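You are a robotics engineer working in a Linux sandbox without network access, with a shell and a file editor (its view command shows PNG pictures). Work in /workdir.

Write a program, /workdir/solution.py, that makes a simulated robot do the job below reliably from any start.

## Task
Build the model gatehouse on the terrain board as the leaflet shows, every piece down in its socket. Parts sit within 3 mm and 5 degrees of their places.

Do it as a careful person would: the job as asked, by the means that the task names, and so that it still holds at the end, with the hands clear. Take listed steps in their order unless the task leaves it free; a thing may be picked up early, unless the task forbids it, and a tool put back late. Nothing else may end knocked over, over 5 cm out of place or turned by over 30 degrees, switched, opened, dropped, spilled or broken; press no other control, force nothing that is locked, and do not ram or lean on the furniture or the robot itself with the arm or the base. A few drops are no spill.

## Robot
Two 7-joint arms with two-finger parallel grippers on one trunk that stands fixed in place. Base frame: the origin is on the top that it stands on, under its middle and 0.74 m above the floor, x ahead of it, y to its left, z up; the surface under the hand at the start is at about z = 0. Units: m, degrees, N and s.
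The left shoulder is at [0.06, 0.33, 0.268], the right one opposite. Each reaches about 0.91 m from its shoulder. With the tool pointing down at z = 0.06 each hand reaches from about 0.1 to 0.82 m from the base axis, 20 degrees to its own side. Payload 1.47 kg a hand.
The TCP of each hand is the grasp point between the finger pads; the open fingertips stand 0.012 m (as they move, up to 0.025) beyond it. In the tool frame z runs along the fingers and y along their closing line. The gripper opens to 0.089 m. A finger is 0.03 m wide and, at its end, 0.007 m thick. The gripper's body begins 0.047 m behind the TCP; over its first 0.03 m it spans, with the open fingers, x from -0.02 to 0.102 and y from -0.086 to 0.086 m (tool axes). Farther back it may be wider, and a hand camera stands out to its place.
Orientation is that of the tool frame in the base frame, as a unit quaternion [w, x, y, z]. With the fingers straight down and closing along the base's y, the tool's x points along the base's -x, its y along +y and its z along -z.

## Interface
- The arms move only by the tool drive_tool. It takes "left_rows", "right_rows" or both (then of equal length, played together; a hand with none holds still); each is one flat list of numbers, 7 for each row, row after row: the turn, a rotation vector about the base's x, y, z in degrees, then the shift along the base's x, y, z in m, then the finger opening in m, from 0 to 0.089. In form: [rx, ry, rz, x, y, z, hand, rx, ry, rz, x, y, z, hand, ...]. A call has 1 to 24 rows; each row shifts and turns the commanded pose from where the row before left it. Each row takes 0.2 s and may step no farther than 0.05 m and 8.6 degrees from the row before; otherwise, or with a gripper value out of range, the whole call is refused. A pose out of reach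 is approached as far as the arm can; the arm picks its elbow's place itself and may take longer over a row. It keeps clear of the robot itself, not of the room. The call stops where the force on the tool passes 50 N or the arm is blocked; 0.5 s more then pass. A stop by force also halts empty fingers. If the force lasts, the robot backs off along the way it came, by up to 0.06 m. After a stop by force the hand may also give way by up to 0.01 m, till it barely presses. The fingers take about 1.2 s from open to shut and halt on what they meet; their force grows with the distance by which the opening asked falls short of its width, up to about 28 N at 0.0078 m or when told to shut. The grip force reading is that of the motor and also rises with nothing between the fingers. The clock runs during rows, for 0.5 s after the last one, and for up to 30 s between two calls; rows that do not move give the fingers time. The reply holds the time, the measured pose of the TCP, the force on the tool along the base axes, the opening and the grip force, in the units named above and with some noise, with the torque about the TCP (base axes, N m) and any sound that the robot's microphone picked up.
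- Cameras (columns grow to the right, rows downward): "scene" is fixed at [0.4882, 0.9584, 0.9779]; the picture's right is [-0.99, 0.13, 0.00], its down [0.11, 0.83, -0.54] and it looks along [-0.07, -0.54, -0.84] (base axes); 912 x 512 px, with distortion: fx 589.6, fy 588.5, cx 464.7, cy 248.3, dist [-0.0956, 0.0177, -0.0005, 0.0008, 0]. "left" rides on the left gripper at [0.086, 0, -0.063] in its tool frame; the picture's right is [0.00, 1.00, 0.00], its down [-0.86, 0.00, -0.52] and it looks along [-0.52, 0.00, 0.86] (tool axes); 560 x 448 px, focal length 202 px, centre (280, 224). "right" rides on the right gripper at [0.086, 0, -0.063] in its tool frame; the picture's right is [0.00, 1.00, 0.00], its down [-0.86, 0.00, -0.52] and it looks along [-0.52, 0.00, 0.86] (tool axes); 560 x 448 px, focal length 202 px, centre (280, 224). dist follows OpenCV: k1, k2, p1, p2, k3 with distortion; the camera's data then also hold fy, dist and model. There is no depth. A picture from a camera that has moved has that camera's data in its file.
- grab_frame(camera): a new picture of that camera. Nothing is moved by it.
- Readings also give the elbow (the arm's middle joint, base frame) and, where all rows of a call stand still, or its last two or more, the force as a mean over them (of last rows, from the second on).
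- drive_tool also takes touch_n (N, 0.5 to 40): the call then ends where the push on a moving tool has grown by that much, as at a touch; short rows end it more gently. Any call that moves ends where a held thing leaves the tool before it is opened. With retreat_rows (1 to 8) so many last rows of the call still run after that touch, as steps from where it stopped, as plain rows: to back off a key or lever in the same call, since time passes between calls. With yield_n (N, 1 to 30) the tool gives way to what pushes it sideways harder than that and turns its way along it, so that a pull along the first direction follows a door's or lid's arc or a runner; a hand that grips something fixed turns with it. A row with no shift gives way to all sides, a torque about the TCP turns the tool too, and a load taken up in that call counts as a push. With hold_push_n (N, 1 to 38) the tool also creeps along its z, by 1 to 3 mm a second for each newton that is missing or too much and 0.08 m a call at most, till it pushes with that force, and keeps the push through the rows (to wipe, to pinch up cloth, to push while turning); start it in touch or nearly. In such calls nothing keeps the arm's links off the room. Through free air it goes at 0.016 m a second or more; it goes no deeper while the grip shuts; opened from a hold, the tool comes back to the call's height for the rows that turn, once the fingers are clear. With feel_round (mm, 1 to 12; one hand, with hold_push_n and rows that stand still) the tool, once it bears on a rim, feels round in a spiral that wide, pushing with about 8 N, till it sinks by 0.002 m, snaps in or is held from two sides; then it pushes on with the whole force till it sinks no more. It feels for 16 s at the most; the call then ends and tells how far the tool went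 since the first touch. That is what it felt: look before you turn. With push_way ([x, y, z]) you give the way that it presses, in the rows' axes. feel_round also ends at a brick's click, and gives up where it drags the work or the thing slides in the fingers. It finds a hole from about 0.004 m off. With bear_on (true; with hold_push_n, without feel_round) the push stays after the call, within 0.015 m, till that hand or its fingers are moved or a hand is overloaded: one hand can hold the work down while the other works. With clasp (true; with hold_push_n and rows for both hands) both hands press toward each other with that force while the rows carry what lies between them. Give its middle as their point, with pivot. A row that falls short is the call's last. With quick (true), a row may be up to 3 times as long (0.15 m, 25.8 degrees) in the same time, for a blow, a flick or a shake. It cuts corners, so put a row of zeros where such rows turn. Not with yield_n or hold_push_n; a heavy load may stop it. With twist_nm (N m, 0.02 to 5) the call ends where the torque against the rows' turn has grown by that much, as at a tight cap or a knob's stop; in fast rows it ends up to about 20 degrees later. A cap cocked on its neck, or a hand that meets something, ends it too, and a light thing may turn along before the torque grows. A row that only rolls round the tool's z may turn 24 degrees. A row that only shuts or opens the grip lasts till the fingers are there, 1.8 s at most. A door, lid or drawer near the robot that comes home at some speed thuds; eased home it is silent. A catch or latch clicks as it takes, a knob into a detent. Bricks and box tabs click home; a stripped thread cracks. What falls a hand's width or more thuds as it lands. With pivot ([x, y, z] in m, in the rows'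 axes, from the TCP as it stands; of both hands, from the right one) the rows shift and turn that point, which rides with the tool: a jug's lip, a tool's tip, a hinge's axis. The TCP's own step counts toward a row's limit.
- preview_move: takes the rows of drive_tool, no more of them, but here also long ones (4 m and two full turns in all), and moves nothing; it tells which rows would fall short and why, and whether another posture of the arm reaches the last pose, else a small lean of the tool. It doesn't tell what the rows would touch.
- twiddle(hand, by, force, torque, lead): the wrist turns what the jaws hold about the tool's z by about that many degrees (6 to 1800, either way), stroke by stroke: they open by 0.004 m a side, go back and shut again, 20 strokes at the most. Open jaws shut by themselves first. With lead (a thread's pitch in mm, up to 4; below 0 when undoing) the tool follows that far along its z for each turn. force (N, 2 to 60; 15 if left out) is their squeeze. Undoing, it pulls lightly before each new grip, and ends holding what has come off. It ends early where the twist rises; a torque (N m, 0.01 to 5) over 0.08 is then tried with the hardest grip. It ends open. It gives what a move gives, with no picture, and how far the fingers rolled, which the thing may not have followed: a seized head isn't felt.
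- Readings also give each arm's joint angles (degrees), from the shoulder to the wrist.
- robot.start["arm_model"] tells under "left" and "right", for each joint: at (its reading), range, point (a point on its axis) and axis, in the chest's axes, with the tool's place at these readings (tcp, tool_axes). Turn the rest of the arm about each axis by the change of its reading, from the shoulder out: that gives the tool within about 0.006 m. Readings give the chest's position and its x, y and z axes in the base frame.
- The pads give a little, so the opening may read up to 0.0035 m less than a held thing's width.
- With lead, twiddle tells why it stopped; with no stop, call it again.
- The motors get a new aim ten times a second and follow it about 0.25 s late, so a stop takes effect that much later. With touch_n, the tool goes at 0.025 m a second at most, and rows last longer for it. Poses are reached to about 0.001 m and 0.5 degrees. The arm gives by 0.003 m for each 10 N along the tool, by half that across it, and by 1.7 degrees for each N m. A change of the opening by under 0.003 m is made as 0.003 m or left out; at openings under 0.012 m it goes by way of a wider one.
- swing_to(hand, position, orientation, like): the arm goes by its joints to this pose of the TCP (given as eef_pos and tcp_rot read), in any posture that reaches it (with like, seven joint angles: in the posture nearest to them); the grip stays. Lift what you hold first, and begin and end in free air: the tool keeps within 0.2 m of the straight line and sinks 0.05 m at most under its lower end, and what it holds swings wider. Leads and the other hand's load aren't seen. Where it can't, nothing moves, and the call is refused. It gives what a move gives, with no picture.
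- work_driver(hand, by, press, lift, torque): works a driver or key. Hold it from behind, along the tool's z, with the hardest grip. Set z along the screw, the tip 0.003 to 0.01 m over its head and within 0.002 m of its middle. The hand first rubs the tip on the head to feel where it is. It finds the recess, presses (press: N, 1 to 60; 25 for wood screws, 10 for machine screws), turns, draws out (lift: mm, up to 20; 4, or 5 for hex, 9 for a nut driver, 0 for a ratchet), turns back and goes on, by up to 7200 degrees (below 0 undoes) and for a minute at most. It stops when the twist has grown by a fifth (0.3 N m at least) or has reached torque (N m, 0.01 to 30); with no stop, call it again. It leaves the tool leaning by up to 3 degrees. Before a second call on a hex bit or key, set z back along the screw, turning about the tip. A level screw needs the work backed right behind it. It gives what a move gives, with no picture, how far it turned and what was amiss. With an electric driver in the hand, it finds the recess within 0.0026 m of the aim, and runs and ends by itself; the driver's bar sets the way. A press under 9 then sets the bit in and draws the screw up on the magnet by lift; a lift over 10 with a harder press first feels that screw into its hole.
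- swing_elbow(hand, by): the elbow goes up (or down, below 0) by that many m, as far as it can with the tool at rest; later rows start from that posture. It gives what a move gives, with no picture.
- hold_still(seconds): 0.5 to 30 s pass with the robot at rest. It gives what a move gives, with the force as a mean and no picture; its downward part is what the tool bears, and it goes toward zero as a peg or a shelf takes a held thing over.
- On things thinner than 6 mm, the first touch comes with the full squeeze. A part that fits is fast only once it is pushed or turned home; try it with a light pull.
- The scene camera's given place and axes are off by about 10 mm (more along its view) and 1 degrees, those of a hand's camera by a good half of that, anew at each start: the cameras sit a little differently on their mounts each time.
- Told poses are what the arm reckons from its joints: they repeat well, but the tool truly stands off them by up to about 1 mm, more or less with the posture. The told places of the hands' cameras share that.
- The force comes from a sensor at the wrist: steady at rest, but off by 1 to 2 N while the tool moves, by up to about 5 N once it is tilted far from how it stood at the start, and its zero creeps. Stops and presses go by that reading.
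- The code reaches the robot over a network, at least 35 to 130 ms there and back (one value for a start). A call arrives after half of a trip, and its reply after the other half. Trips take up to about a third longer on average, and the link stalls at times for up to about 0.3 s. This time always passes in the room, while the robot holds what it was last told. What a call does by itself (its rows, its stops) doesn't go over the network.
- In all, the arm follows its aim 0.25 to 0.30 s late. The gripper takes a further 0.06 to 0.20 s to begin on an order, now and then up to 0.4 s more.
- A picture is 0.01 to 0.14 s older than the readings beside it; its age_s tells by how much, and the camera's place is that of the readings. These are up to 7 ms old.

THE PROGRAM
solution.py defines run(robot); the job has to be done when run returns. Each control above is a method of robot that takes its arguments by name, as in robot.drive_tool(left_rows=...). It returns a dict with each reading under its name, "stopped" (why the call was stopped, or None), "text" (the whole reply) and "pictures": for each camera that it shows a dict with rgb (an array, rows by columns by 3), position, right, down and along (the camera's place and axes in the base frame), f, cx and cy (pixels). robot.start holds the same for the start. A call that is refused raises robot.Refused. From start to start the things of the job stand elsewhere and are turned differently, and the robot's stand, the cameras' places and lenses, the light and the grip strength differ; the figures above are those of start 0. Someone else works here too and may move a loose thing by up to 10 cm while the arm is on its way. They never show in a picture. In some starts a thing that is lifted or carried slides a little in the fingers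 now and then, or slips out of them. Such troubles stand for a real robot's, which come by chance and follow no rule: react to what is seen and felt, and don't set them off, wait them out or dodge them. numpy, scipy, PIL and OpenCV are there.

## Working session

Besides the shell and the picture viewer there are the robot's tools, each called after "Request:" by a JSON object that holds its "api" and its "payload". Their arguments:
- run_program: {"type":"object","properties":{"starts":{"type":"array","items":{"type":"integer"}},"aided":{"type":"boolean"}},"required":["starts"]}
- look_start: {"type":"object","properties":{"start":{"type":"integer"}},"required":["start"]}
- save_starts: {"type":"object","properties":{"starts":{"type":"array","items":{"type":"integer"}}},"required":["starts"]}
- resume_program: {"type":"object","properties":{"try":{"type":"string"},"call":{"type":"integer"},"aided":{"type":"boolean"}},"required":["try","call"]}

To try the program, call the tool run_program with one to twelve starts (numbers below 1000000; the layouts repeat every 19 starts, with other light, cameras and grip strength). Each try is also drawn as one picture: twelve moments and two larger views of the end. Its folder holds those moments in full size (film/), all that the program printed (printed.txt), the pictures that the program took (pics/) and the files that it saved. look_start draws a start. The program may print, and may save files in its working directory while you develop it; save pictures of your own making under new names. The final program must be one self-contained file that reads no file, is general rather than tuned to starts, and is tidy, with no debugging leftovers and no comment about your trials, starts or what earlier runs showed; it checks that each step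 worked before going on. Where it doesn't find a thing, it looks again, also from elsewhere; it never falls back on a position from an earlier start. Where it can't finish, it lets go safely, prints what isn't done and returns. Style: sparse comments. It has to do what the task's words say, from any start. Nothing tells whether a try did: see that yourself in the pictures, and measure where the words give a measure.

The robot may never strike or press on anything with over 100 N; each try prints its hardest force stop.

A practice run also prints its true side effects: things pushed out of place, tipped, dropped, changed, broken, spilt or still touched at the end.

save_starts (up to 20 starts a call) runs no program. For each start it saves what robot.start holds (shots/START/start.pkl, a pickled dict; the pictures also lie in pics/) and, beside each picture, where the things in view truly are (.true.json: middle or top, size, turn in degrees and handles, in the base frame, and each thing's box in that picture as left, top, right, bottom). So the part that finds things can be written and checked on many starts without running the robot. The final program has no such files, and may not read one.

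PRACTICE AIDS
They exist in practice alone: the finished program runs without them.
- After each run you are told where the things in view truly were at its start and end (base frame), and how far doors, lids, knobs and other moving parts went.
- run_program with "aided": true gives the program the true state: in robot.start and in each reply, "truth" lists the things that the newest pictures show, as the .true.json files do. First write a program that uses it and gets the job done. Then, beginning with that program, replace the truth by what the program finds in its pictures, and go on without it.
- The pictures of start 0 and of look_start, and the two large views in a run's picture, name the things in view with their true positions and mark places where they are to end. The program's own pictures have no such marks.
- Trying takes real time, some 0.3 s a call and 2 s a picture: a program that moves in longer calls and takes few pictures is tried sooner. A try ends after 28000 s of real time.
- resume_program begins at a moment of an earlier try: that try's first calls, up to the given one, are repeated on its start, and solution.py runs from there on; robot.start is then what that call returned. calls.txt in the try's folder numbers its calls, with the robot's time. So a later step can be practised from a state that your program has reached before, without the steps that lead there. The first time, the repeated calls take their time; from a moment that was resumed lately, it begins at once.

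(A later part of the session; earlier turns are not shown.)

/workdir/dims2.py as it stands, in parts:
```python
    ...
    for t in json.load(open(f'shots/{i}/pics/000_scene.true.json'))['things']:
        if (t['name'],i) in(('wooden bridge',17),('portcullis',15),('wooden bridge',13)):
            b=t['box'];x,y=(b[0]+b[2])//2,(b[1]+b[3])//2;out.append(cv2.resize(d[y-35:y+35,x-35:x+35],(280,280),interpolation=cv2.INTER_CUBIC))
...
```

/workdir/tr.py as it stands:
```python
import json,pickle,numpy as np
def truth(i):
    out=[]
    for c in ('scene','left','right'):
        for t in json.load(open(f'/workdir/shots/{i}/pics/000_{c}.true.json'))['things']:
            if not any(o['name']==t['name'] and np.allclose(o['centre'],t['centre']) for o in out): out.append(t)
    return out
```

View /workdir/v/a.png

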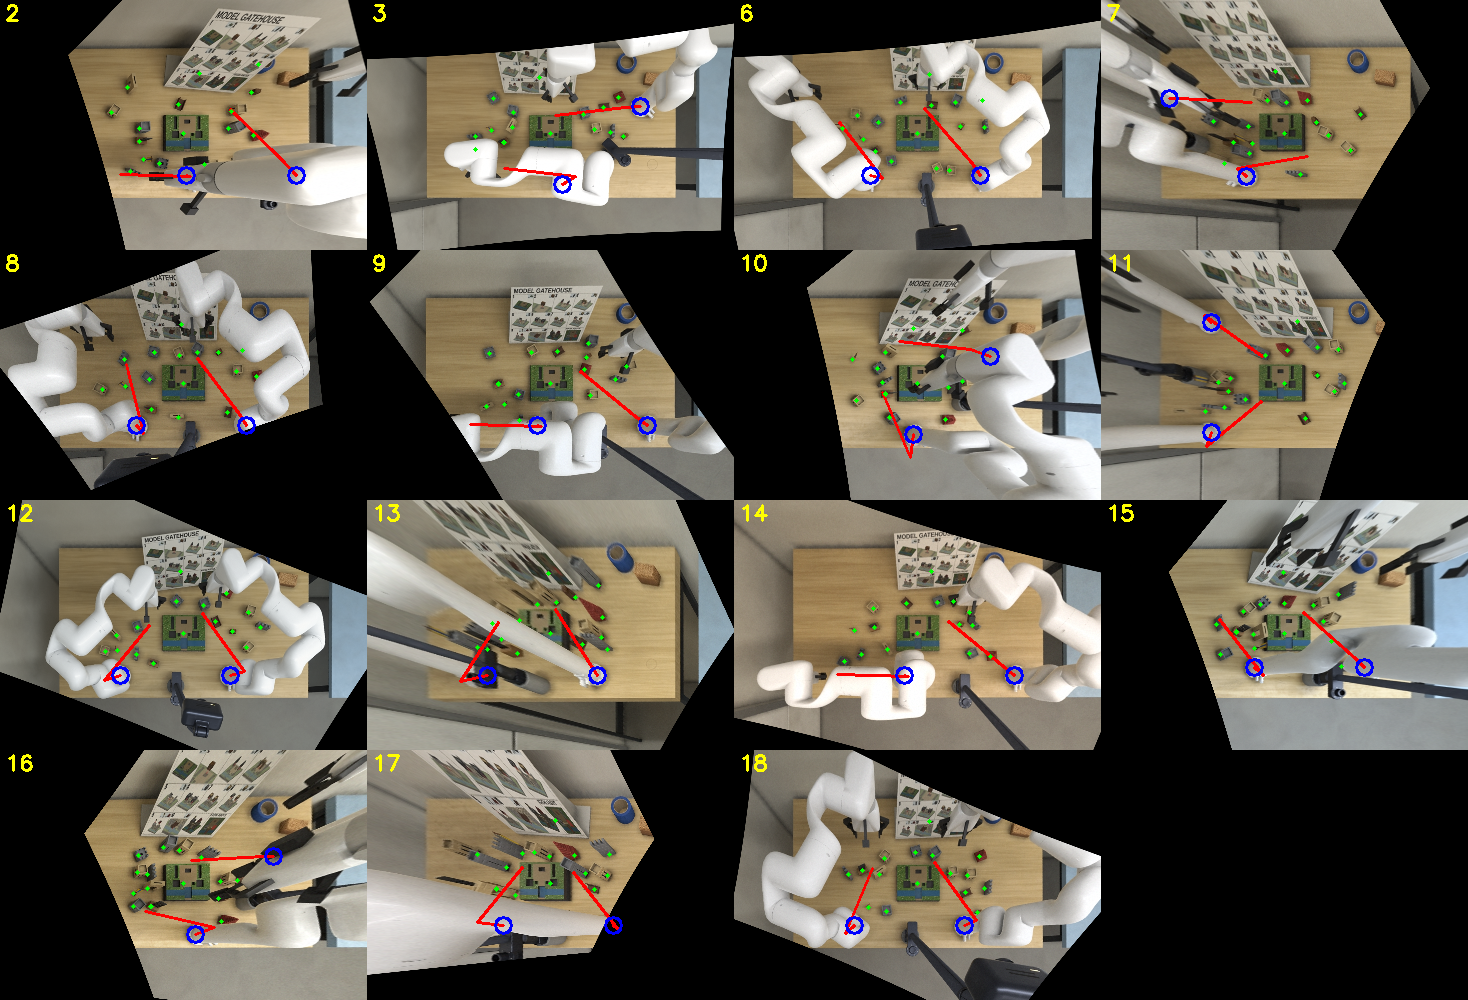

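```bash
cd /workdir; cat > src/a_head.py <<'EOF'
"""Builds the model gatehouse: looks the table over, then picks, places and checks piece by piece."""
import itertools
from functools import cached_property

import cv2
import numpy as np
from scipy import ndimage
from scipy.optimize import least_squares
from scipy.sparse.csgraph import dijkstra
from scipy.spatial import ConvexHull
from scipy.spatial.transform import Rotation

HANDS = ('left', 'right')
OTHER = {'left': 'right', 'right': 'left'}
MM = 0.001
DEG = np.pi / 180
UP = np.array([0.0, 0.0, 1.0])
TOOL_DOWN = np.diag([-1.0, 1.0, -1.0])
WIDE_OPEN = 0.089


class Trouble(Exception):
    """A step did not go as planned."""


# ---------------------------------------------------------------- geometry

def rot(axis, angle):
    angle = np.asarray(angle, float)
    i, j = (axis + 1) % 3, (axis + 2) % 3
    R = np.zeros(angle.shape + (3, 3))
    R[..., axis, axis] = 1
    R[..., i, i] = R[..., j, j] = np.cos(angle)
    R[..., j, i] = np.sin(angle)
    R[..., i, j] = -R[..., j, i]
    return R


def pose(p=(0, 0, 0), R=np.eye(3)):
    p, R = np.asarray(p, float), np.asarray(R, float)
    T = np.zeros(np.broadcast_shapes(p.shape[:-1], R.shape[:-2]) + (4, 4))
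    T[..., :3, :3], T[..., :3, 3], T[..., 3, 3] = R, p, 1
    return T


def inverse(T):
    return np.linalg.inv(T)


def apply(T, points):
    return points @ T[:3, :3].T + T[:3, 3]


def raised(T, by):
    return pose((0, 0, by)) @ T


def backed(T, by):
    return T @ pose((0, 0, -by))


def twist(step):
    return pose(step[3:], Rotation.from_rotvec(step[:3]).as_matrix())


def turn_between(A, B):
    return Rotation.from_matrix(B[..., :3, :3] @ np.swapaxes(A[..., :3, :3], -1, -2)).as_rotvec()


def apart(A, B):
    return length(A[:3, 3] - B[:3, 3]), length(turn_between(A, B))


def wrap(angle):
    return (angle + np.pi) % (2 * np.pi) - np.pi


def length(v):
    return np.linalg.norm(v, axis=-1)


def unit(v):
    return v / np.maximum(length(v), 1e-12)[..., None]


def grid(xs, ys, z=0.0):
    return np.stack(np.broadcast_arrays(*np.meshgrid(xs, ys, indexing='ij'), z), -1)


def outside(offset, half):
    """Signed distance from a box, given the offset from its middle."""
    out = np.abs(offset) - half
    return length(np.maximum(out, 0)) + np.minimum(out.max(-1), 0)


class Solid:
    """Boxes with rounded edges; a box of no size is a ball. The first axis of frames lists alternatives."""

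    def __init__(self, frames, halves, pads=0.0):
        self.frames = frames if frames.ndim == 4 else frames[None]
        count = self.frames.shape[1]
        self.halves, self.pads = np.broadcast_to(halves, (count, 3)), np.broadcast_to(pads, count)

    @classmethod
    def boxes(cls, lo, hi, pad=0.0):
        lo, hi = np.atleast_2d(lo, hi)
        return cls(pose((lo + hi) / 2), np.abs(hi - lo) / 2, pad)

    @classmethod
    def rod(cls, a, b, radius):
        return cls(pose(np.linspace(a, b, int(length(np.subtract(a, b)) / radius) + 2)), 0.0, radius)

    @classmethod
    def join(cls, solids):
        count = max(len(s.frames) for s in solids)
        return cls(np.concatenate([np.broadcast_to(s.frames, (count,) + s.frames.shape[1:]) for s in solids], 1),
                   np.vstack([s.halves for s in solids]), np.hstack([s.pads for s in solids]))

    def __add__(self, other):
        return Solid.join([self, other])

    def at(self, T):
        return Solid(T[..., None, :, :] @ self.frames, self.halves, self.pads)

    def gap(self, other, enough=0.03):
        """Least distance to the other solid for each alternative, never overrated and capped at enough."""
        count = max(len(self.frames), len(other.frames))
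        here, there = self.frames[..., :3, 3], other.frames[..., :3, 3]
        square = (here ** 2).sum(-1)[:, :, None] + (there ** 2).sum(-1)[:, None] - 2 * here @ there.swapaxes(1, 2)
        span = (length(self.halves) + self.pads)[:, None] + length(other.halves) + other.pads + enough
        n, i, j = np.nonzero(square < span ** 2)
        A, B = self.frames[n % len(self.frames), i], other.frames[n % len(other.frames), j]
        a, b, pads, way = self.halves[i], other.halves[j], self.pads[i] + other.pads[j], B[:, :3, 3] - A[:, :3, 3]
        in_a, in_b = (np.einsum('nk,nkl->nl', way, F[:, :3, :3]) for F in (A, B))
        gap = np.maximum(outside(in_a, a) - length(b), outside(in_b, b) - length(a))
        k = np.flatnonzero((gap - pads < enough) & a.any(1) & b.any(1))
        R = A[k, :3, :3].swapaxes(1, 2) @ B[k, :3, :3]
        own, theirs = np.broadcast_to(np.eye(3), R.shape), R.swapaxes(1, 2)
        axes = unit(np.hstack([own, theirs, np.cross(own[:, :, None], theirs[:, None]).reshape(-1, 9, 3) + 1e-9]))
        split = np.abs(axes @ in_a[k, :, None]) - np.abs(axes) @ a[k, :, None] - np.abs(axes @ R) @ b[k, :, None]
        gap[k] = np.maximum(gap[k], split.max(1)[:, 0])
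        least = np.full(count, enough)
        np.minimum.at(least, n, gap - pads)
        return least


EOF
cat > src/b_arm.py <<'EOF'
# ---------------------------------------------------------------- the robot's body

SHOULDER = {'left': np.array([0.06, 0.33, 0.268]), 'right': np.array([0.06, -0.33, 0.268])}
JOINT_SIGN = {'left': np.array([-1, 1, -1, 1, -1, 1, -1]), 'right': np.ones(7)}
LIMITS = np.radians([[-172, -113, -172, 35, -172, -92, -172], [172, 115, 172, 176, 172, 175, 172]])
UPPER = np.array([0.0525, 0, 0.293])
FORE = np.array([-0.0775, 0, 0.3425])
WRIST = np.array([-0.076, 0, 0.247])
CAMERA = np.array([0.086, 0, -0.063])

# Rods of the left arm, link by link: two ends and a radius in mm. The right arm mirrors them.
RODS = [[((0, 0, 0), (0, -50, 0), 53)],
        [((0, -80, 0), (0, -80, 110), 46), ((0, -40, 110), (0, 0, 110), 50), ((0, 0, 150), (0, 0, 190), 47)],
        [((10, 0, 220), (52, 0, 293), 48)],
        [((0, 35, 0), (0, 70, 0), 46), ((-25, 70, 25), (-77, 70, 70), 43), ((-77, 35, 70), (-77, 0, 70), 45),
         ((-77, 0, 110), (-77, 0, 160), 43)],
        [((0, 0, -160), (0, 70, -90), 30), ((0, 70, -60), (0, 60, 0), 33)],
        [((0, 35, 0), (0, 0, 0), 42), ((-38, 0, 0), (-76, 0, 0), 43), ((-76, 0, 40), (-76, 0, 70), 41)]]
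LINKS = {hand: [Solid.join([Solid.rod(np.multiply(a, flip) * MM, np.multiply(b, flip) * MM, r * MM) for a, b, r in link])
                for link in RODS] for hand, flip in zip(HANDS, ((1, 1, 1), (1, -1, 1)))}
STANDS = {hand: (Solid.rod((0, 0, -0.24), (0, 0, -0.04), 0.051)
                 + Solid.boxes(np.array([-0.1, -0.025, -0.268]), np.array([0, 0.025, -0.2]))
                 + Solid.rod((0, 0, -0.275), (0, 0, -0.27), 0.064)).at(pose(SHOULDER[hand])) for hand in HANDS}
MAST = (Solid.rod((0, 0, 0), (0, 0, 0.01), 0.055) + Solid.rod((0, 0, 0.05), (-0.18, 0, 0.9), 0.03)
        + Solid.boxes(np.array([[-0.115, -0.025, 0.06], [-0.25, -0.1, 0.82]]),
                      np.array([[0.065, 0.025, 0.11], [-0.03, 0.1, 1.0]])))
PALM = Solid.boxes(np.array([[-28, -54, -75], [-38, -54, -178], [-58, -17, -118]]) * MM,
                   np.array([[28, 54, -45], [38, 54, -75], [-34, 17, -82]]) * MM)
CAMERA_BODY = Solid.boxes(np.array([[70, -15, -100], [34, -10, -128]]) * MM,
                          np.array([[112, 15, -56], [90, 10, -88]]) * MM)
FINGER = Solid.boxes(np.array([[-15, 0, -9], [-15, 0, -45], [-13, 0, -78], [-13, 20, -82]]) * MM,
                     np.array([[15, 7, 0], [15, 14, -9], [13, 28, -40], [13, 50, -52]]) * MM)


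def tip_reach(opening):
    return np.sqrt(0.05 ** 2 - (opening / 2 - 0.0105) ** 2) - 0.0248


def fingers(opening):
    one = FINGER.at(pose(np.stack([0 * opening, opening / 2, tip_reach(opening)], -1)))
    return one + one.at(pose(R=rot(2, np.pi)))


def gripper(opening):
    return Solid.join([PALM, CAMERA_BODY, fingers(opening)])


def link_frames(hand, q):
    offsets = (SHOULDER[hand], (0, 0, 0), (0, 0, 0), UPPER, FORE, (0, 0, 0), WRIST)
    frames, T = [], np.eye(4)
    for i, offset in enumerate(offsets):
        T = T @ pose(offset, rot(1 if i % 2 else 2, q[..., i] + (np.pi if i == 6 else 0)))
        frames.append(T)
    return frames


def link_solids(hand, frames):
    return [link.at(T) for link, T in zip(LINKS[hand], frames)]


def postures(hand, T):
    """Joint solutions for a tool pose, swept over the last joint."""
    R, reach = T[:3, :3], T[:3, 3] - SHOULDER[hand]
    side = R.T @ np.cross(UP, reach)
    q7 = np.tile(wrap(np.arctan2(side[0], side[1]) + np.arange(0, 360, 5) * DEG), 2)
    branch = np.repeat([1, -1], len(q7) // 2)
    R6 = R @ rot(2, -q7 - np.pi)
    wrist = reach - R6 @ WRIST
    a, b = length(UPPER), length(FORE)
    bend = ((wrist ** 2).sum(1) - a * a - b * b) / (2 * a * b)
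    q4 = np.arccos(np.clip(bend, -1, 1)) + np.arctan2(UPPER[0], UPPER[2]) - np.arctan2(FORE[0], FORE[2])
    local, wrist, y6 = unit(FORE + rot(1, -q4) @ UPPER), unit(wrist), R6[..., 1]
    along = (wrist * y6).sum(1)
    u = unit(y6 - along[:, None] * wrist)
    lean = -local[:, 2] * along / (local[:, 0] * np.sqrt(np.maximum(1 - along ** 2, 0)) + 1e-12)
    across = branch * np.sqrt(np.maximum(1 - lean ** 2, 0))
    z4 = local[:, 2:] * wrist + local[:, :1] * (lean[:, None] * u + across[:, None] * np.cross(wrist, u))
    x4 = unit(wrist - local[:, 2:] * z4) * np.sign(local[:, :1])
    R4 = np.stack([x4, np.cross(z4, x4), z4], -1)
    R3, Rw = R4 @ rot(1, -q4), R4.swapaxes(1, 2) @ R6
    q = np.stack([np.arctan2(R3[:, 1, 2], R3[:, 0, 2]), np.arccos(np.clip(R3[:, 2, 2], -1, 1)),
                  np.arctan2(R3[:, 2, 1], -R3[:, 2, 0]), q4, np.arctan2(-Rw[:, 0, 1], Rw[:, 1, 1]),
                  np.arctan2(-Rw[:, 2, 0], Rw[:, 2, 2]), q7], 1)[(np.abs(bend) < 1) & (np.abs(lean) <= 1)]
    q = np.vstack([q, wrap(q * [1, -1, 1, 1, 1, 1, 1] + [np.pi, 0, np.pi, 0, 0, 0, 0])])
    return q[within_limits(q)]


def within_limits(q):
    return ((q > LIMITS[0]) & (q < LIMITS[1])).all(-1)


def follow(hand, q, T):
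    """Where the postures q end up when the tool is led to T, and which of them get there."""
    for _ in range(7):
        frames = link_frames(hand, q)
        tool = frames[-1]
        miss = np.hstack([T[..., :3, 3] - tool[:, :3, 3], turn_between(tool, T)])
        arrived = length(miss) < 0.5 * MM
        if arrived.all():
            break
        axes = np.stack([F[:, :3, 1 if i % 2 else 2] for i, F in enumerate(frames)], 1)
        levers = np.stack([tool[:, :3, 3] - F[:, :3, 3] for F in frames], 1)
        J = np.concatenate([np.cross(axes, levers), axes], 2)
        step = (J @ np.linalg.solve(J.swapaxes(1, 2) @ J + 1e-5 * np.eye(6), miss[..., None]))[..., 0]
        q = q + step / np.maximum(np.abs(step).max(1, keepdims=True) / 0.3, 1)
    return q, arrived & within_limits(q)


def strain(q):
    """Zero for an arm with its elbow up and all joints well within their range."""
    room = np.minimum(q - LIMITS[0], LIMITS[1] - q) / (18 * DEG)
    return (0.6 * q[..., 2] ** 2 + 0.6 * q[..., 4] ** 2 + (np.maximum(1 - room, 0) ** 2).sum(-1)
            + 0.5 * np.maximum(1 - np.abs(q[..., 5]) / (20 * DEG), 0))


def arm_gap(hand, frames, tool, world):
    """Clearance of the links from the world, and of the forearm and the tool from the arm's own root."""
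    links = link_solids(hand, frames)
    root = Solid.join([STANDS[hand]] + links[:2])
    return np.minimum(Solid.join(links).gap(world), Solid.join(links[4:] + [tool]).gap(root))


EOF
cat > src/c_kit.py <<'EOF'
# ---------------------------------------------------------------- the kit (sizes in mm)

def box(sx, sy, z0, z1, colour, x=0, y=0):
    return [(x - sx / 2, y - sy / 2, z0, x + sx / 2, y + sy / 2, z1, colour)]


def pierced(boxes, holes):
    """The boxes with upright holes (width, depth, x, y) cut through them."""
    for sx, sy, x, y in holes:
        rest = []
        for x0, y0, z0, x1, y1, z1, colour in boxes:
            a, b = np.clip([x - sx / 2, x + sx / 2], x0, x1)
            c, d = np.clip([y - sy / 2, y + sy / 2], y0, y1)
            around = [(x0, y0, a, y1), (b, y0, x1, y1), (a, y0, b, c), (a, d, b, y1)]
            rest += [(p, q, z0, r, s, z1, colour) for p, q, r, s in (around if a < b and c < d else [(x0, y0, x1, y1)])
                     if p < r and q < s]
        boxes = rest
    return boxes


class Shape:
    """A thing made of boxes that stands on z = 0 and looks the same in so many turns about z."""

    def __init__(self, name, solid, paint=(), turns=2):
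        self.name = name
        self.turns = pose(R=rot(2, np.arange(turns) * 2 * np.pi / turns))
        boxes = list(solid) + list(paint)
        self.lo, self.hi = (np.array([b[k:k + 3] for b in boxes], float) * MM for k in (0, 3))
        self.colours = np.array([list(COLOURS).index(b[6]) for b in boxes])
        lo, hi = self.lo[:len(solid)], self.hi[:len(solid)]
        self.solid, self.bounds = Solid.boxes(lo, hi), Solid.boxes(lo.min(0), hi.max(0))
        self.size, self.middle = hi.max(0) - lo.min(0), (lo.min(0) + hi.max(0)) / 2
        self.radius = length(self.size) / 2
        self.corners = np.array([c for ends in zip(lo, hi) for c in itertools.product(*zip(*ends))])
        share = (hi - lo).prod(1) / (hi - lo).prod(1).sum()
        self.balance = share @ (lo + hi) / 2
        random = np.random.default_rng(0)
        k = random.choice(len(lo), 200 if self.radius > 0.1 else 60, p=share)
        self.inner = lo[k] + (hi - lo)[k] * random.uniform(0.07, 0.93, (len(k), 3))

    @cached_property
    def edges(self):
        """Points along the outer edges, shuffled, and the edges' directions there."""
        points, axes, eye = [], [], np.eye(3)
        for (lo, hi), axis in itertools.product(zip(self.lo, self.hi), range(3)):
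            count = round((hi - lo)[axis] / max(2 * MM, self.radius / 50))
            spans = list(zip(lo, hi))
            spans[axis] = lo[axis] + (np.arange(count) + 0.5) / max(count, 1) * (hi - lo)[axis]
            points += itertools.product(*spans)
            axes += [axis] * (4 * count)
        points, axes = np.array(points), np.array(axes)
        beside = [points + (a * eye[axes - 1] + b * eye[axes - 2]) * 0.04 * MM for a in (-1, 1) for b in (-1, 1)]
        filled = sum(((p[:, None] >= self.lo) & (p[:, None] <= self.hi)).all(2).any(1) for p in beside)
        sharp = np.random.default_rng(0).permutation(np.flatnonzero(filled == 1))
        return points[sharp], eye[axes[sharp]]

    @cached_property
    def rests(self):
        """The ways it can lie on a flat top, upright first, each with its middle over the origin."""
        hull, downs = ConvexHull(self.corners), [-UP]
        for *down, offset in hull.equations[np.argsort(-hull.equations[:, :3] @ self.balance - hull.equations[:, 3])]:
            below = self.balance - np.multiply(down, np.dot(down, self.balance) + offset)
            ring = np.cross(down, np.vstack([np.eye(3), -np.eye(3)])) * 1.5 * MM
            steady = ((below + ring) @ hull.equations[:, :3].T + hull.equations[:, 3]).max() < 1e-6
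            if steady and (self.turns[:, :3, :3] @ down @ np.transpose(downs)).max() < np.cos(12 * DEG):
                downs.append(np.array(down))
        tips = [pose(R=Rotation.align_vectors([-UP], [down])[0].as_matrix()) for down in downs]
        return [pose((*-apply(T, self.middle)[:2], -apply(T, self.corners)[:, 2].min())) @ T for T in tips]

    def cast(self, origin, rays):
        """How far along each ray it is first hit, and on which box."""
        scale = (1 / np.where(np.abs(rays) < 1e-9, 1e-9, rays)).T.astype(np.float32)
        a, b = (scale[:, :, None] * (ends - origin).T[:, None].astype(np.float32) for ends in (self.lo, self.hi))
        enter, leave = np.minimum(a, b).max(0), np.maximum(a, b).min(0)
        enter[(enter > leave) | (enter < 0)] = np.inf
        return enter.min(1), enter.argmin(1)


class Thing:
    def __init__(self, shape, T):
        self.shape, self.T = shape, T

    @property
    def middle(self):
        return apply(self.T, self.shape.middle)

    @property
    def bounds(self):
        return self.shape.bounds.at(self.T)

    def off(self, T):
        """Distance and angle from a pose, whichever way round it stands."""
        return min((apart(self.T, T @ turn) for turn in self.shape.turns), key=lambda off: off[1])


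def storey(colour, top, windows):
    solid = (box(40, 40, 0, 7, colour) + box(52, 52, 7, top - 7, colour)
             + pierced(box(52, 52, top - 7, top, colour), [(41.2, 41.2, 0, 0)]))
    paint = [b for at, wide, z0, z1 in windows
             for b in box(wide, 52.3, z0, z1, 'black', x=at) + box(52.3, wide, z0, z1, 'black', y=at)]
    return Shape(f'{colour} storey', solid, paint, turns=4)


# Brightness, redness and yellowness (logarithms, against the table top), each with its spread.
COLOURS = {'wood': ((-0.05, 0, 0), (0.3, 0.05, 0.09)), 'beige': ((-0.4, 0.02, 0.03), (0.45, 0.06, 0.12)),
           'grey': ((-0.8, -0.19, -0.35), (0.5, 0.06, 0.1)), 'red': ((-1.1, 0.65, -0.3), (0.5, 0.2, 0.15)),
           'brown': ((-1.2, 0.25, -0.05), (0.5, 0.13, 0.14)), 'tan': ((-0.7, 0.2, 0.05), (0.45, 0.1, 0.12)),
           'yellow': ((-0.6, 0.08, 0.8), (0.5, 0.12, 0.3)), 'blue': ((-0.6, -0.6, -0.65), (0.5, 0.22, 0.2)),
           'black': ((-1.5, -0.13, -0.25), (0.5, 0.1, 0.15)), 'green': ((-0.7, -0.5, 0.3), (0.45, 0.15, 0.2)),
           'sand': ((-0.45, 0, -0.05), (0.35, 0.07, 0.1)), 'white': ((0.05, -0.16, -0.29), (0.35, 0.06, 0.09))}

GREY = storey('grey', 57, [(0, 3, 18, 41)])
BEIGE = storey('beige', 47, [(-10, 6, 17, 32), (10, 6, 17, 32)])
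BATTLEMENT = Shape('battlement', box(40, 40, 0, 7, 'grey') + box(57, 57, 7, 10, 'grey')
                   + pierced(box(57, 57, 10, 20, 'grey'), [(15.2, 15.2, 0, 0)])
                   + pierced(box(57, 57, 20, 29, 'grey'), [(47, 47, 0, 0), (10.5, 57, -11.25, 0), (10.5, 57, 11.25, 0),
                                                           (57, 10.5, 0, -11.25), (57, 10.5, 0, 11.25)]), turns=4)
ROOF = Shape('roof', box(40, 40, 0, 7, 'red') + box(57, 57, 7, 13, 'red')
             + [b for i in range(9) for b in box(51.5 - 5.55 * i, 51.5 - 5.55 * i, 13 + 5 * i, 18 + 5 * i, 'red')], turns=4)
WALL = Shape('curtain wall', box(16, 74, 0, 46, 'grey')
             + [b for y in (-31.5, -10.5, 10.5, 31.5) for b in box(16, 11, 46, 54, 'grey', y=y)])
ARCH = Shape('gate arch', pierced(box(78, 22, 47, 69, 'beige'), [(41.2, 5.2, 0, 0)])
             + [b for s in (-1, 1) for b in box(22.8, 22, 7, 47, 'beige', x=27.6 * s) + box(14, 16, 0, 7, 'beige', x=30 * s)])
PORTCULLIS = Shape('portcullis', box(40, 4, 0, 80, 'black'))
BANNER = Shape('banner', box(14, 14, 0, 14, 'brown') + box(4, 4, 14, 78, 'brown') + box(26, 5, 38, 71, 'yellow')
               + box(30, 5, 71, 74, 'brown'), box(8, 5.3, 38, 71, 'blue'))
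CHEST = Shape('chest', box(34, 22, 0, 25, 'brown') + box(34, 20, 25, 28, 'brown'),
              [b for x in (-11, 0, 11) for b in box(2.5, 22.3, 9, 28.15, 'yellow', x=x)])
BRIDGE = Shape('bridge', box(40, 64, 0, 9, 'brown') + box(3, 64, 9, 17, 'brown', x=-18.5) + box(3, 64, 9, 17, 'brown', x=18.5))
BLOCK = Shape('slotted block', box(60, 40, 0, 4, 'tan') + pierced(box(60, 40, 4, 24, 'tan'), [(42, 5, 0, 0)]))
LEAFLET = Shape('leaflet', box(420, 1, 0, 292, 'white'), turns=1)
LEAFLET_LEAN = pose((0, -0.0965, 0), rot(0, -25 * DEG))
LEAFLET_STAND = Solid.boxes(np.array([-0.21, 0, 0]), np.array([0.21, 0.1, 0.265])).at(inverse(LEAFLET_LEAN))

BOARD_TOP = 22
SOCKETS = [(35.2, 23.2, 0, 65), (41.2, 65.2, 0, -62)] + [
    socket for s in (-1, 1) for socket in ((17.2, 75.2, 68 * s, 58), (41.2, 41.2, 68 * s, -10), (15.2, 17.2, 30 * s, -10))]
BOARD = Shape('board', box(254, 214, 0, 15, 'black') + pierced(box(250, 210, 15, BOARD_TOP, 'green'), SOCKETS),
              box(41.2, 65.2, 15, 15.1, 'blue', y=-62)
              + pierced(box(250, 34, 22, 22.1, 'blue', y=-63) + box(100, 96.5, 22, 22.1, 'sand', y=48.25)
                        + box(36, 105, 22, 22.1, 'sand', y=-52.5), SOCKETS), turns=1)

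# The leaflet's steps: each piece, its place on the board (seen from the moat) and how deep it goes in.
STEPS = [(CHEST, (0, 65, 15), 7), (WALL, (-68, 58, 15), 7), (WALL, (68, 58, 15), 7),
         (ARCH, (0, -10, 15), 7), (PORTCULLIS, (0, -10, 22), 62),
         (GREY, (-68, -10, 15), 7), (GREY, (68, -10, 15), 7), (BEIGE, (-68, -10, 65), 7), (BEIGE, (68, -10, 65), 7),
         (BATTLEMENT, (-68, -10, 105), 7), (BEIGE, (68, -10, 105), 7),
         (BANNER, (-68, -10, 115), 10), (ROOF, (68, -10, 145), 7), (BRIDGE, (0, -62, 15), 7)]


EOF
cat > lib.py <<'EOF'
import glob,sys
def source(): return ''.join(open(f).read() for f in sorted(glob.glob('/workdir/src/*.py')))
def load(g): exec(compile(source(),'/workdir/all.py','exec'),g); open('/workdir/all.py','w').write(source())
EOF
cat > t1.py <<'EOF'
import lib;lib.load(globals())
import pickle,time
for s in (GREY,BEIGE,BATTLEMENT,ROOF,WALL,ARCH,PORTCULLIS,BANNER,CHEST,BRIDGE,BLOCK,BOARD,LEAFLET):
    t=time.time();n=len(s.edges[0]);print(s.name,len(s.lo),n,[np.round(r[2,:3],2).tolist() for r in s.rests] if s.radius<.1 else '',round(time.time()-t,2))
cal=pickle.load(open('cal8.pkl','rb'))
S={s['tag']:s for s in pickle.load(open('runs/005_start8/shots.pkl','rb'))}
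print(open('runs/005_start8/printed.txt').read()[:200])
EOF
python3 t1.py; grep -n "gripper" -B6 -A6 runs/005_start8/solution.py | head -60
```

```text
grey storey 8 600 [[0.0, 0.0, 1.0], [0.0, 1.0, 0.0], [-0.0, 0.0, -1.0]] 0.0
beige storey 10 640 [[0.0, 0.0, 1.0], [-0.0, 0.0, -1.0], [1.0, 0.0, 0.0], [0.76, 0.0, 0.65]] 0.0
battlement 18 620 [[0.0, 0.0, 1.0], [-0.0, 0.0, -1.0], [0.0, -1.0, 0.0]] 0.01
roof 11 952 [[0.0, 0.0, 1.0], [0.0, 0.87, -0.49], [-0.0, 0.0, -1.0]] 0.0
curtain wall 5 382 [[0.0, 0.0, 1.0], [1.0, 0.0, 0.0], [-0.0, 0.0, -1.0], [0.0, 1.0, 0.0]] 0.0
gate arch 8 606 [[0.0, 0.0, 1.0], [0.0, 1.0, 0.0], [-0.0, 0.0, -1.0], [-1.0, 0.0, 0.0]] 0.0
portcullis 1 248 [[0.0, 0.0, 1.0], [0.0, 1.0, 0.0], [1.0, 0.0, 0.0], [-0.0, 0.0, -1.0]] 0.0
banner 5 366 [[0.0, 0.0, 1.0], [0.0, -1.0, -0.07], [-0.29, 0.0, -0.96], [-0.0, 0.0, -1.0]] 0.0
chest 5 376 [[0.0, 0.0, 1.0], [0.0, 1.0, 0.0], [-0.0, 0.0, -1.0], [-1.0, 0.0, 0.0]] 0.0
bridge 3 316 [[0.0, 0.0, 1.0], [-0.0, 0.0, -1.0], [1.0, 0.0, 0.0], [0.0, 1.0, 0.0]] 0.0
slotted block 5 292 [[0.0, 0.0, 1.0], [-0.0, 0.0, -1.0], [0.0, -1.0, 0.0], [1.0, 0.0, 0.0]] 0.0
board 43 1469  0.04
leaflet 1 556  0.0
sw left [0.3 0.6 0.3] dq 34.0 1 t 2.3 err [0.4 0.  0.1] [-0.5  0.1  0.3 -0.   0.1 -0.  -0.2] None
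sw right [ 0.3 -0.6  0.3] dq 275.0 2 t 6.9 err [ 0.1 -0.1 -0.1] [-0.1  0.   0.2 -0.  -0.  -0.   0.2] N
160-        C=np.array([0.4,0,0.33])
161-        swing(b,h,C,Rz(180)@DOWN); swing(b,o,C+[0,s*.3,0]-RV@CAMP,RV)
162-        if h=='right':
163-            for w in (0.089,0.052,0.016):
164-                grip(b,h,w)
165-                for yaw in (0,90,180,270):
166:                    swing(b,h,C-[0,0,0.09],Rz(yaw)@DOWN); b.shot(o,'gripper%d_%.3f'%(yaw,w))
167-        for n,x,y,yaw,w,z in P[h]:
168-            swing(b,o,park[o],DOWN)
169-            if abs(wrap(np.radians(az(h,(x,y))-180-yaw)))>np.pi/2 and n not in('arch',): yaw+=180
170-            if n=='arch': yaw=-90
171-            if n=='port': yaw=79
172-            R=Rz(yaw)@DOWN; g=min(.089,w+.03); grip(b,h,g)
```

```bash
cd /workdir; cat > t2.py <<'EOF'
import lib;lib.load(globals())
import pickle
cal=pickle.load(open('cal8.pkl','rb'))
S={s['tag']:s for s in pickle.load(open('runs/005_start8/shots.pkl','rb'))}
def campose(s):
    R=np.array([s['right'],s['down'],s['along']]).T; u,_,v=np.linalg.svd(R); c=cal[s['cam']][0]
    return pose(s['position'],u@v)@twist(np.r_[c[:3]*DEG,c[3:6]*MM])
out=[]
for tag in ['gripper0_0.089','gripper180_0.089','gripper180_0.052','gripper180_0.016','gripper0_0.016','gripper90_0.052','gripper270_0.052','gripper0_0.052']:
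    s=S[tag];yaw=int(tag[7:].split('_')[0]);w=float(tag.split('_')[1]);C=inverse(campose(s))
    T=pose([.4,0,.24],rot(2,yaw*DEG)@TOOL_DOWN);g=gripper(np.array(w)).at(T)
    K=2;im=cv2.resize(s['rgb'],None,fx=K,fy=K,interpolation=cv2.INTER_CUBIC)[...,::-1];im=(255*(im/255.)**.6).astype(np.uint8).copy()
    for F,h in zip(g.frames[0],g.halves):
        c=apply(C@F,np.array(list(itertools.product((-1,1),repeat=3)))*h);uv=((c[:,:2]/c[:,2:]*s['f']+[280,224])*K).round().astype(np.int32)
        cv2.polylines(im,[cv2.convexHull(uv)],True,(0,255,0),1)
    out.append(im[200:680,350:770])
cv2.imwrite('v/a.png',np.vstack([np.hstack(out[:4]),np.hstack(out[4:])]))
EOF
python3 t2.py
```

```text
(no output)
```

View /workdir/v/a.png

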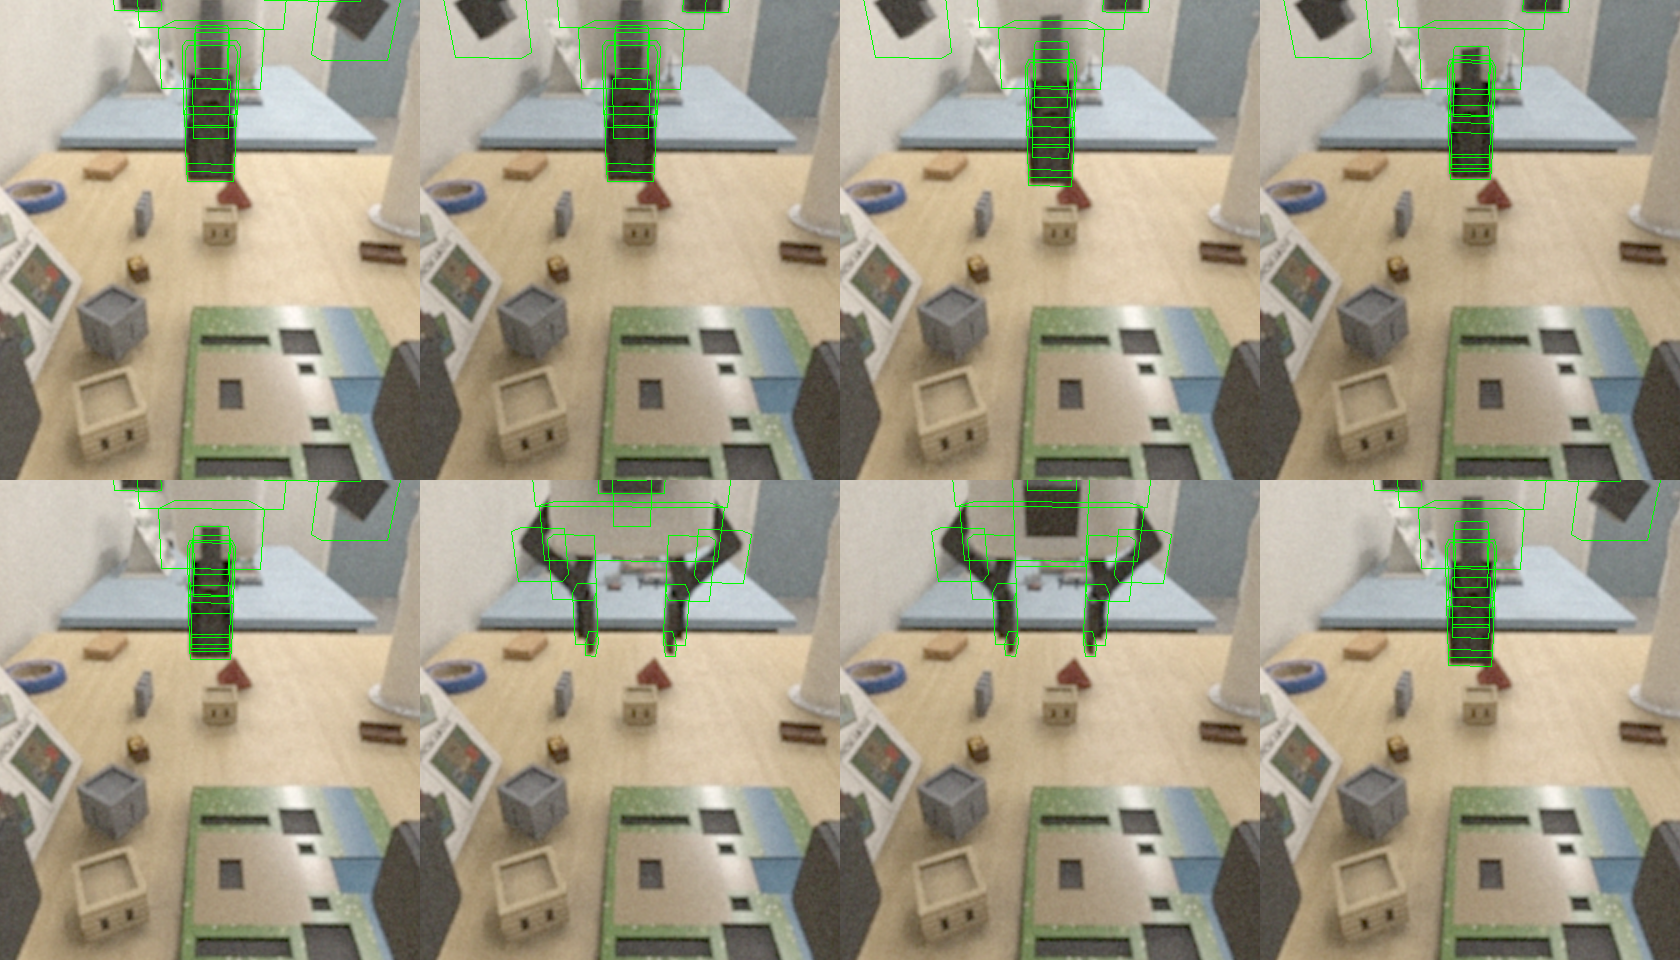

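```bash
cd /workdir; cat > src/d_vision.py <<'EOF'
# ---------------------------------------------------------------- seeing

TABLE_RGB = np.array([180.0, 150.0, 104.0])
DIRECTIONS = 8
BALL = unit(np.array([p for p in itertools.product((-1.0, 0, 1), repeat=3) if any(p)]))


def tint(rgb):
    r, g, b = np.moveaxis(np.log(rgb + 6.0) - np.log(TABLE_RGB + 6), -1, 0)
    return np.stack([(r + g + b) / 3, r - g, g - b], -1)


def likeness_table():
    tints = tint(np.stack(np.meshgrid(*[np.arange(2, 256, 4)] * 3, indexing='ij'), -1).reshape(-1, 3))
    grain = 0.012 * np.exp(-tints[:, :1])
    miss = [(((tints - mean) / np.hypot(spread, grain)) ** 2).sum(1) for mean, spread in COLOURS.values()]
    return (1 / (1 + (np.array(miss) / 7) ** 3)).astype(np.float32)


LIKENESS = likeness_table()


def camera_pose(picture):
    axes = np.transpose([picture[k] for k in ('right', 'down', 'along')])
    return pose(picture['position'], Rotation.from_matrix(axes).as_matrix())


class Camera:
    def __init__(self):
        self.fix = np.eye(4)
        self.wood = TABLE_RGB


class View:
    """One picture, free of distortion and colour cast, with the robot masked out."""

    def __init__(self, picture, camera, robot):
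        self.camera, self.told = camera, camera_pose(picture)
        self.focal = np.array([picture['f'], picture.get('fy', picture['f'])])
        self.centre = np.array([picture['cx'], picture['cy']]) - 0.5
        rgb = np.ascontiguousarray(picture['rgb'], np.uint8)
        if 'dist' in picture:
            K = np.eye(3)
            K[:2] = np.column_stack([np.diag(self.focal), self.centre])
            rgb = cv2.undistort(rgb, K, np.asarray(picture['dist'], float))
        self.free = self.mask(robot, rgb.shape[:2])
        rgb = cv2.GaussianBlur(rgb.astype(np.float32), (0, 0), 0.6)
        pixels = rgb[self.free][::7]
        bright, red, yellow = tint(pixels).T
        wood = (bright > -0.7) & (np.abs(red) < 0.15) & (np.abs(yellow - 0.05) < 0.2)
        if wood.sum() > 2000:
            camera.wood = np.median(pixels[wood], 0)
        self.rgb = rgb * (TABLE_RGB / camera.wood).astype(np.float32)
        self.codes = (np.clip(self.rgb, 0, 255).astype(np.int32) >> 2) @ np.array([4096, 64, 1], np.int32)

    @property
    def T(self):
        return self.told @ self.camera.fix

    def mask(self, robot, size):
        free = np.full(size, 255, np.uint8)
        for F, half, pad in zip(inverse(self.T) @ robot.frames[0], robot.halves, robot.pads):
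            points = apply(F, np.sign(BALL) * half + BALL * pad * 1.1)
            if points[:, 2].max() > 0.01:
                uv = points[:, :2] / np.maximum(points[:, 2:], 0.01) * self.focal + self.centre
                cv2.fillConvexPoly(free, cv2.convexHull(uv.round().astype(np.int32)), 0)
        free[[0, -1]] = free[:, [0, -1]] = 0
        return cv2.erode(free, np.ones((5, 5))) > 0

    def project(self, points):
        T = self.T
        seen = (points - T[:3, 3]) @ T[:3, :3]
        return np.where(seen[..., 2:] > 0.01, seen[..., :2] / np.maximum(seen[..., 2:], 0.01) * self.focal + self.centre, -9)

    def pixel(self, points):
        """Row and column of each point; those out of the picture land on its masked rim."""
        uv = np.clip(self.project(points) + 0.5, 0, np.subtract(self.free.shape[::-1], 1)).astype(np.int32)
        return uv[..., 1], uv[..., 0]

    def shows(self, points, things=()):
        seen, eye = self.free[self.pixel(points)], self.T[:3, 3]
        rays = points - eye
        for thing in things:
            k = np.flatnonzero(seen & (length(np.cross(unit(rays), thing.middle - eye)) < thing.shape.radius))
            if len(k):
                hit = thing.shape.cast(apply(inverse(thing.T), eye), rays[k] @ thing.T[:3, :3])[0]
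                seen[k] = hit > 1 - 0.5 * MM / length(rays[k])
        return seen

    def like(self, colour):
        return LIKENESS[list(COLOURS).index(colour)][self.codes]

    def normals(self, points, tangents):
        along = unit(self.project(points + tangents * 1e-4) - self.project(points))
        return along[:, ::-1] * [-1, 1]

    @cached_property
    def edge_maps(self):
        """For each direction, how clear an edge across it runs near each pixel."""
        level = cv2.blur(self.rgb.mean(2), (5, 5)) + 25
        gx, gy = (cv2.Sobel(self.rgb, -1, *d) / (8 * level[..., None]) for d in ((1, 0), (0, 1)))
        a, b = (cv2.GaussianBlur(m.mean(2), (0, 0), 0.7) for m in (gx * gx - gy * gy, 2 * gx * gy))
        power = np.hypot(a, b) + 1e-9
        maps = []
        for angle in np.arange(DIRECTIONS) * 2 * np.pi / DIRECTIONS:
            aligned = np.maximum(a * np.cos(angle) + b * np.sin(angle), 0) / power
            clear = cv2.GaussianBlur((power / (power + 0.025 ** 2) * aligned ** 3).astype(np.float32), (0, 0), 0.8)
            maps.append(np.where(self.free, clear * 255, 60).astype(np.uint8))
        return np.array(maps)

    def nearest_edges(self, uv, normals, reach):
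        """Offset along each normal to the clearest edge within reach pixels, and its contrast."""
        steps = np.arange(-reach - 1.5, reach + 1.6, 0.5)
        line = uv[:, None] + steps[:, None] * normals[:, None]
        profile = sum(cv2.remap(self.rgb, (line + side * normals[:, None, ::-1] * [-1, 1]).astype(np.float32), None,
                                cv2.INTER_CUBIC, borderMode=cv2.BORDER_REPLICATE) for side in (-1, 0, 1)) / 3
        slope = length(profile[:, 2:] - profile[:, :-2]) / (1.7 * (profile.mean((1, 2))[:, None] + 25))
        before, at, after, steps = slope[:, :-2], slope[:, 1:-1], slope[:, 2:], steps[2:-2]
        worth = np.sqrt(at) * ((at > before) & (at >= after)) * np.exp(-(steps / reach) ** 2)
        k = np.arange(len(uv)), worth.argmax(1)
        fraction = (before[k] - after[k]) / np.minimum(2 * (before[k] - 2 * at[k] + after[k]), -1e-9)
        return steps[k[1]] + 0.5 * np.clip(fraction, -1, 1), np.where(worth[k] > 0, at[k], 0)


def visible_edges(view, thing, others=(), limit=None):
    points, tangents = (a[:limit] for a in thing.shape.edges)
    points, tangents = apply(thing.T, points), tangents @ thing.T[:3, :3].T
    seen = view.shows(points, [thing, *others])
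    seen &= np.abs((unit(points - view.T[:3, 3]) * tangents).sum(1)) < 0.97
    return points[seen], tangents[seen]


def visible_faces(view, thing):
    eye = apply(inverse(thing.T), view.T[:3, 3])
    rays = thing.shape.inner - eye
    hit, k = thing.shape.cast(eye, rays)
    return apply(thing.T, eye + rays * np.minimum(hit, 1)[:, None]), thing.shape.colours[k]


def best_views(views, point, things=(), count=4):
    """The nearest views that show the surroundings of a point."""
    probes = point + BALL * [0.025, 0.025, 0.005]
    views = sorted(views, key=lambda view: length(view.T[:3, 3] - point))
    return list(itertools.islice((view for view in views if view.shows(probes, things).mean() > 0.7), count))


def search(shape, starts, offsets, views):
    """Tries each start pose at each offset; gives the best pose of each start, the likeliest first."""
    found = []
    for T in starts:
        thing, score = Thing(shape, T), np.zeros(len(offsets))
        for view in views:
            points, tangents = visible_edges(view, thing, limit=450 if shape.radius > 0.1 else 150)
            if len(points):
                normals = view.normals(points, tangents)
                way = np.round(np.arctan2(normals[:, 1], normals[:, 0]) / np.pi * DIRECTIONS).astype(int) % DIRECTIONS
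                score += view.edge_maps[(way, *view.pixel(points + offsets[:, None]))].mean(1) / 255
            points, colours = visible_faces(view, thing)
            pixel = view.pixel(points + offsets[:, None])
            score += 0.7 * np.where(view.free[pixel], LIKENESS[colours, view.codes[pixel]], 0.3).mean(1)
        found.append((score.max() / len(views), pose(offsets[score.argmax()]) @ T))
    return sorted(found, key=lambda f: -f[0])


def spun(rest, point, span=2 * np.pi, step=10 * DEG):
    return pose(point, rot(2, np.arange(0, span - 1e-6, step))) @ rest


def patch(span, step):
    steps = np.arange(-span, span + 1e-6, step)
    return grid(steps, steps).reshape(-1, 3)


def align(things, views, others, pivot, spread, reaches=(5, 3, 2, 1.5)):
    """The motion that lays the things' edges on those in the views.

    spread is how far they may be off: degrees about and mm along the axes of the pivot."""
    spread = np.multiply(spread, [DEG] * 3 + [MM] * 3)
    edges = [[np.vstack(a) for a in zip(*(visible_edges(view, t, [o for o in (*things, *others) if o is not t])
                                          for t in things))] for view in views]
    total = np.zeros(6)
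    for reach in reaches:
        motion, rows = pivot @ twist(total) @ inverse(pivot), [np.zeros((0, 8))]
        for view, (points, tangents) in zip(views, edges):
            if len(points):
                points = apply(motion, points)
                uv, normals = view.project(points), view.normals(points, tangents @ motion[:3, :3].T)
                offset, contrast = view.nearest_edges(uv, normals, reach)
                pull = np.stack([((view.project(points + axis * 1e-5) - uv) * normals).sum(1) * 1e5
                                 for axis in pivot[:3, :3].T], 1)
                rows.append(np.column_stack([np.cross(apply(inverse(pivot), points), pull), pull, offset,
                                             contrast ** 2 / (contrast ** 2 + 0.03 ** 2)]))
        rows = np.vstack(rows)
        J, offset, trust, step = rows[:, :6] * spread, rows[:, 6], rows[:, 7], np.zeros(6)
        for tolerance in reach * np.array([1, 0.6, 0.4, 0.3, 0.3]):
            weight = trust / (1 + ((offset - J @ step) / tolerance) ** 2) ** 2 / tolerance ** 2 / 8
            step = np.linalg.solve((J.T * weight) @ J + np.eye(6), (J.T * weight) @ offset - total / (spread + 1e-12))
        total += step * spread
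    return pivot @ twist(total) @ inverse(pivot)


def settle(thing, views, others, spread=(0, 0, 10, 8, 8, 0), reaches=(5, 3, 2, 1.5)):
    """The thing where the views show it, by default shifted and turned on its level."""
    return Thing(thing.shape, align([thing], views, others, pose(thing.middle), spread, reaches) @ thing.T)


def evidence(thing, views, others=()):
    """How well the views bear a thing out, from 0 to 1, by its edges and its colours."""
    edge, colour = [np.zeros(12)], [np.zeros(2)]
    for view in views:
        points, tangents = visible_edges(view, thing, others)
        if len(points):
            offset, contrast = view.nearest_edges(view.project(points), view.normals(points, tangents), 2)
            pixel = view.focal[0] / length(thing.middle - view.T[:3, 3]) * MM
            edge.append(contrast ** 2 / (contrast ** 2 + 0.02 ** 2) / (1 + (offset / np.hypot(0.7, 0.6 * pixel)) ** 4))
        points, colours = visible_faces(view, thing)
        colour.append(LIKENESS[colours, view.codes[view.pixel(points)]][view.shows(points, others)])
    return np.hstack(edge).mean(), np.hstack(colour).mean()


def peaks(heat, spacing, floor, count):
    """Cells that top their surroundings, the highest first."""
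    tops = np.argwhere((heat == ndimage.maximum_filter(heat, spacing)) & (heat > floor))
    return [tuple(cell) for cell in tops[np.argsort(-heat[tuple(tops.T)])][:count]]


def on_plane(views, cells, measure, things=(), reach=1.3):
    """Mean of a measure of each view over the cells, nearer views counting more, and the weight behind it."""
    total, weight = np.zeros(cells.shape[:-1]), np.zeros(cells.shape[:-1])
    for view in views:
        distance = length(cells - view.T[:3, 3])
        near = distance < reach
        share = view.shows(cells[near], things) * (view.focal[0] / distance[near] / 600) ** 2
        total[near] += share * measure(view)[view.pixel(cells[near])]
        weight[near] += share
    return total / (weight + 1e-9), weight


EOF
cat > dev.py <<'EOF'
import lib;lib.load(globals())
import pickle,time,json
from tr import truth
NAMES={'grey tower storey':GREY,'beige tower storey':BEIGE,'battlement':BATTLEMENT,'yellow banner':BANNER,'red roof':ROOF,'gate arch':ARCH,'portcullis':PORTCULLIS,'curtain wall':WALL,'wooden bridge':BRIDGE,'treasure chest':CHEST,'slotted block':BLOCK,'terrain board':BOARD,'gatehouse leaflet':LEAFLET}
def thing_of(t):
    s=NAMES.get(t['name'])
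    if s is None: return None
    T=pose(t['centre'][:2]+[t['foot_top_z'][0]],rot(2,t['yaw']*DEG))
    return Thing(s,T@LEAFLET_LEAN if s is LEAFLET else T)
def robot_solid(d,cam,pad=0.0):
    out=[MAST]
    for h in HANDS:
        F=link_frames(h,np.radians(d[h+'_joint angles'])*JOINT_SIGN[h]);w=np.array(d[h+'_grip_width'])
        g=(PALM+fingers(w) if h==cam else gripper(w)).at(F[-1]);g.pads=g.pads+pad
        out+=[STANDS[h],g]+link_solids(h,F)
    return Solid.join(out)
def start_views(i):
    d=pickle.load(open(f'shots/{i}/start.pkl','rb'))
    return [View(d['pictures'][c],Camera(),robot_solid(d,c,.005)) for c in ('scene','left','right')]
def draw(view,things,K=1,others=(),crop=None,size=300):
    im=np.clip(view.rgb,0,255)[...,::-1].copy();im[~view.free]=im[~view.free]*.5+[60,0,60];im=(255*(im/255.)**.8).astype(np.uint8)
    o=np.zeros(2);sz=(int(im.shape[1]*K),int(im.shape[0]*K))
    if crop is not None:
        uv=view.project(apply(crop.T,crop.shape.corners));m=(uv.min(0)+uv.max(0))/2;r=(uv.max(0)-uv.min(0)).max()/2*1.25+6;K=size/2/r;o=size/2-K*m;sz=(size,size)
    im=cv2.warpAffine(im,np.array([[K,0,o[0]],[0,K,o[1]]],float),sz,flags=cv2.INTER_CUBIC)
    for t in things:
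        p,_=visible_edges(view,t,[x for x in (*things,*others) if x is not t])
        for u in view.project(p)*K+o: cv2.circle(im,tuple(u.round().astype(int).tolist()),1 if K>2.5 else 0,(0,255,0) if t.shape is not BOARD else (0,0,255),-1)
    return im
def sheet(ims,cols,name='v/a.png'):
    h=max(i.shape[0] for i in ims);w=max(i.shape[1] for i in ims)
    ims=[np.pad(i,((0,h-i.shape[0]),(0,w-i.shape[1]),(0,0))) for i in ims]
    while len(ims)%cols: ims.append(ims[0]*0)
    cv2.imwrite(name,np.vstack([np.hstack(ims[k:k+cols]) for k in range(0,len(ims),cols)]))
EOF
cat > t3.py <<'EOF'
from dev import *
out=[]
print({t['name'] for t in truth(8)})
for i in (2,8,11,14):
    t=time.time();V=start_views(i);print(time.time()-t,[v.camera.wood.round() for v in V])
    th=[x for x in map(thing_of,truth(i)) if x]
    out+=[draw(V[0],th,560/912),draw(V[1],th),draw(V[2],th)]
sheet(out,3)
EOF
python3 t3.py
```

```text
{'battlement', 'gatehouse leaflet', 'wooden bridge', 'treasure chest', 'grey tower storey', 'gate arch', 'red roof', 'beige tower storey', 'yellow banner', 'portcullis', 'curtain wall', 'terrain board'}
0.03930211067199707 [array([145., 123.,  82.], dtype=float32), array([187., 163., 109.], dtype=float32), array([204., 169., 117.], dtype=float32)]
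0.03678464889526367 [array([127., 109.,  76.], dtype=float32), array([163., 136.,  91.], dtype=float32), array([153., 133.,  92.], dtype=float32)]
0.04090261459350586 [array([168., 146., 101.], dtype=float32), array([178., 157., 113.], dtype=float32), array([172., 150., 105.], dtype=float32)]
0.03855705261230469 [array([161., 132.,  87.], dtype=float32), array([184., 157., 107.], dtype=float32), array([171., 140.,  96.], dtype=float32)]
```

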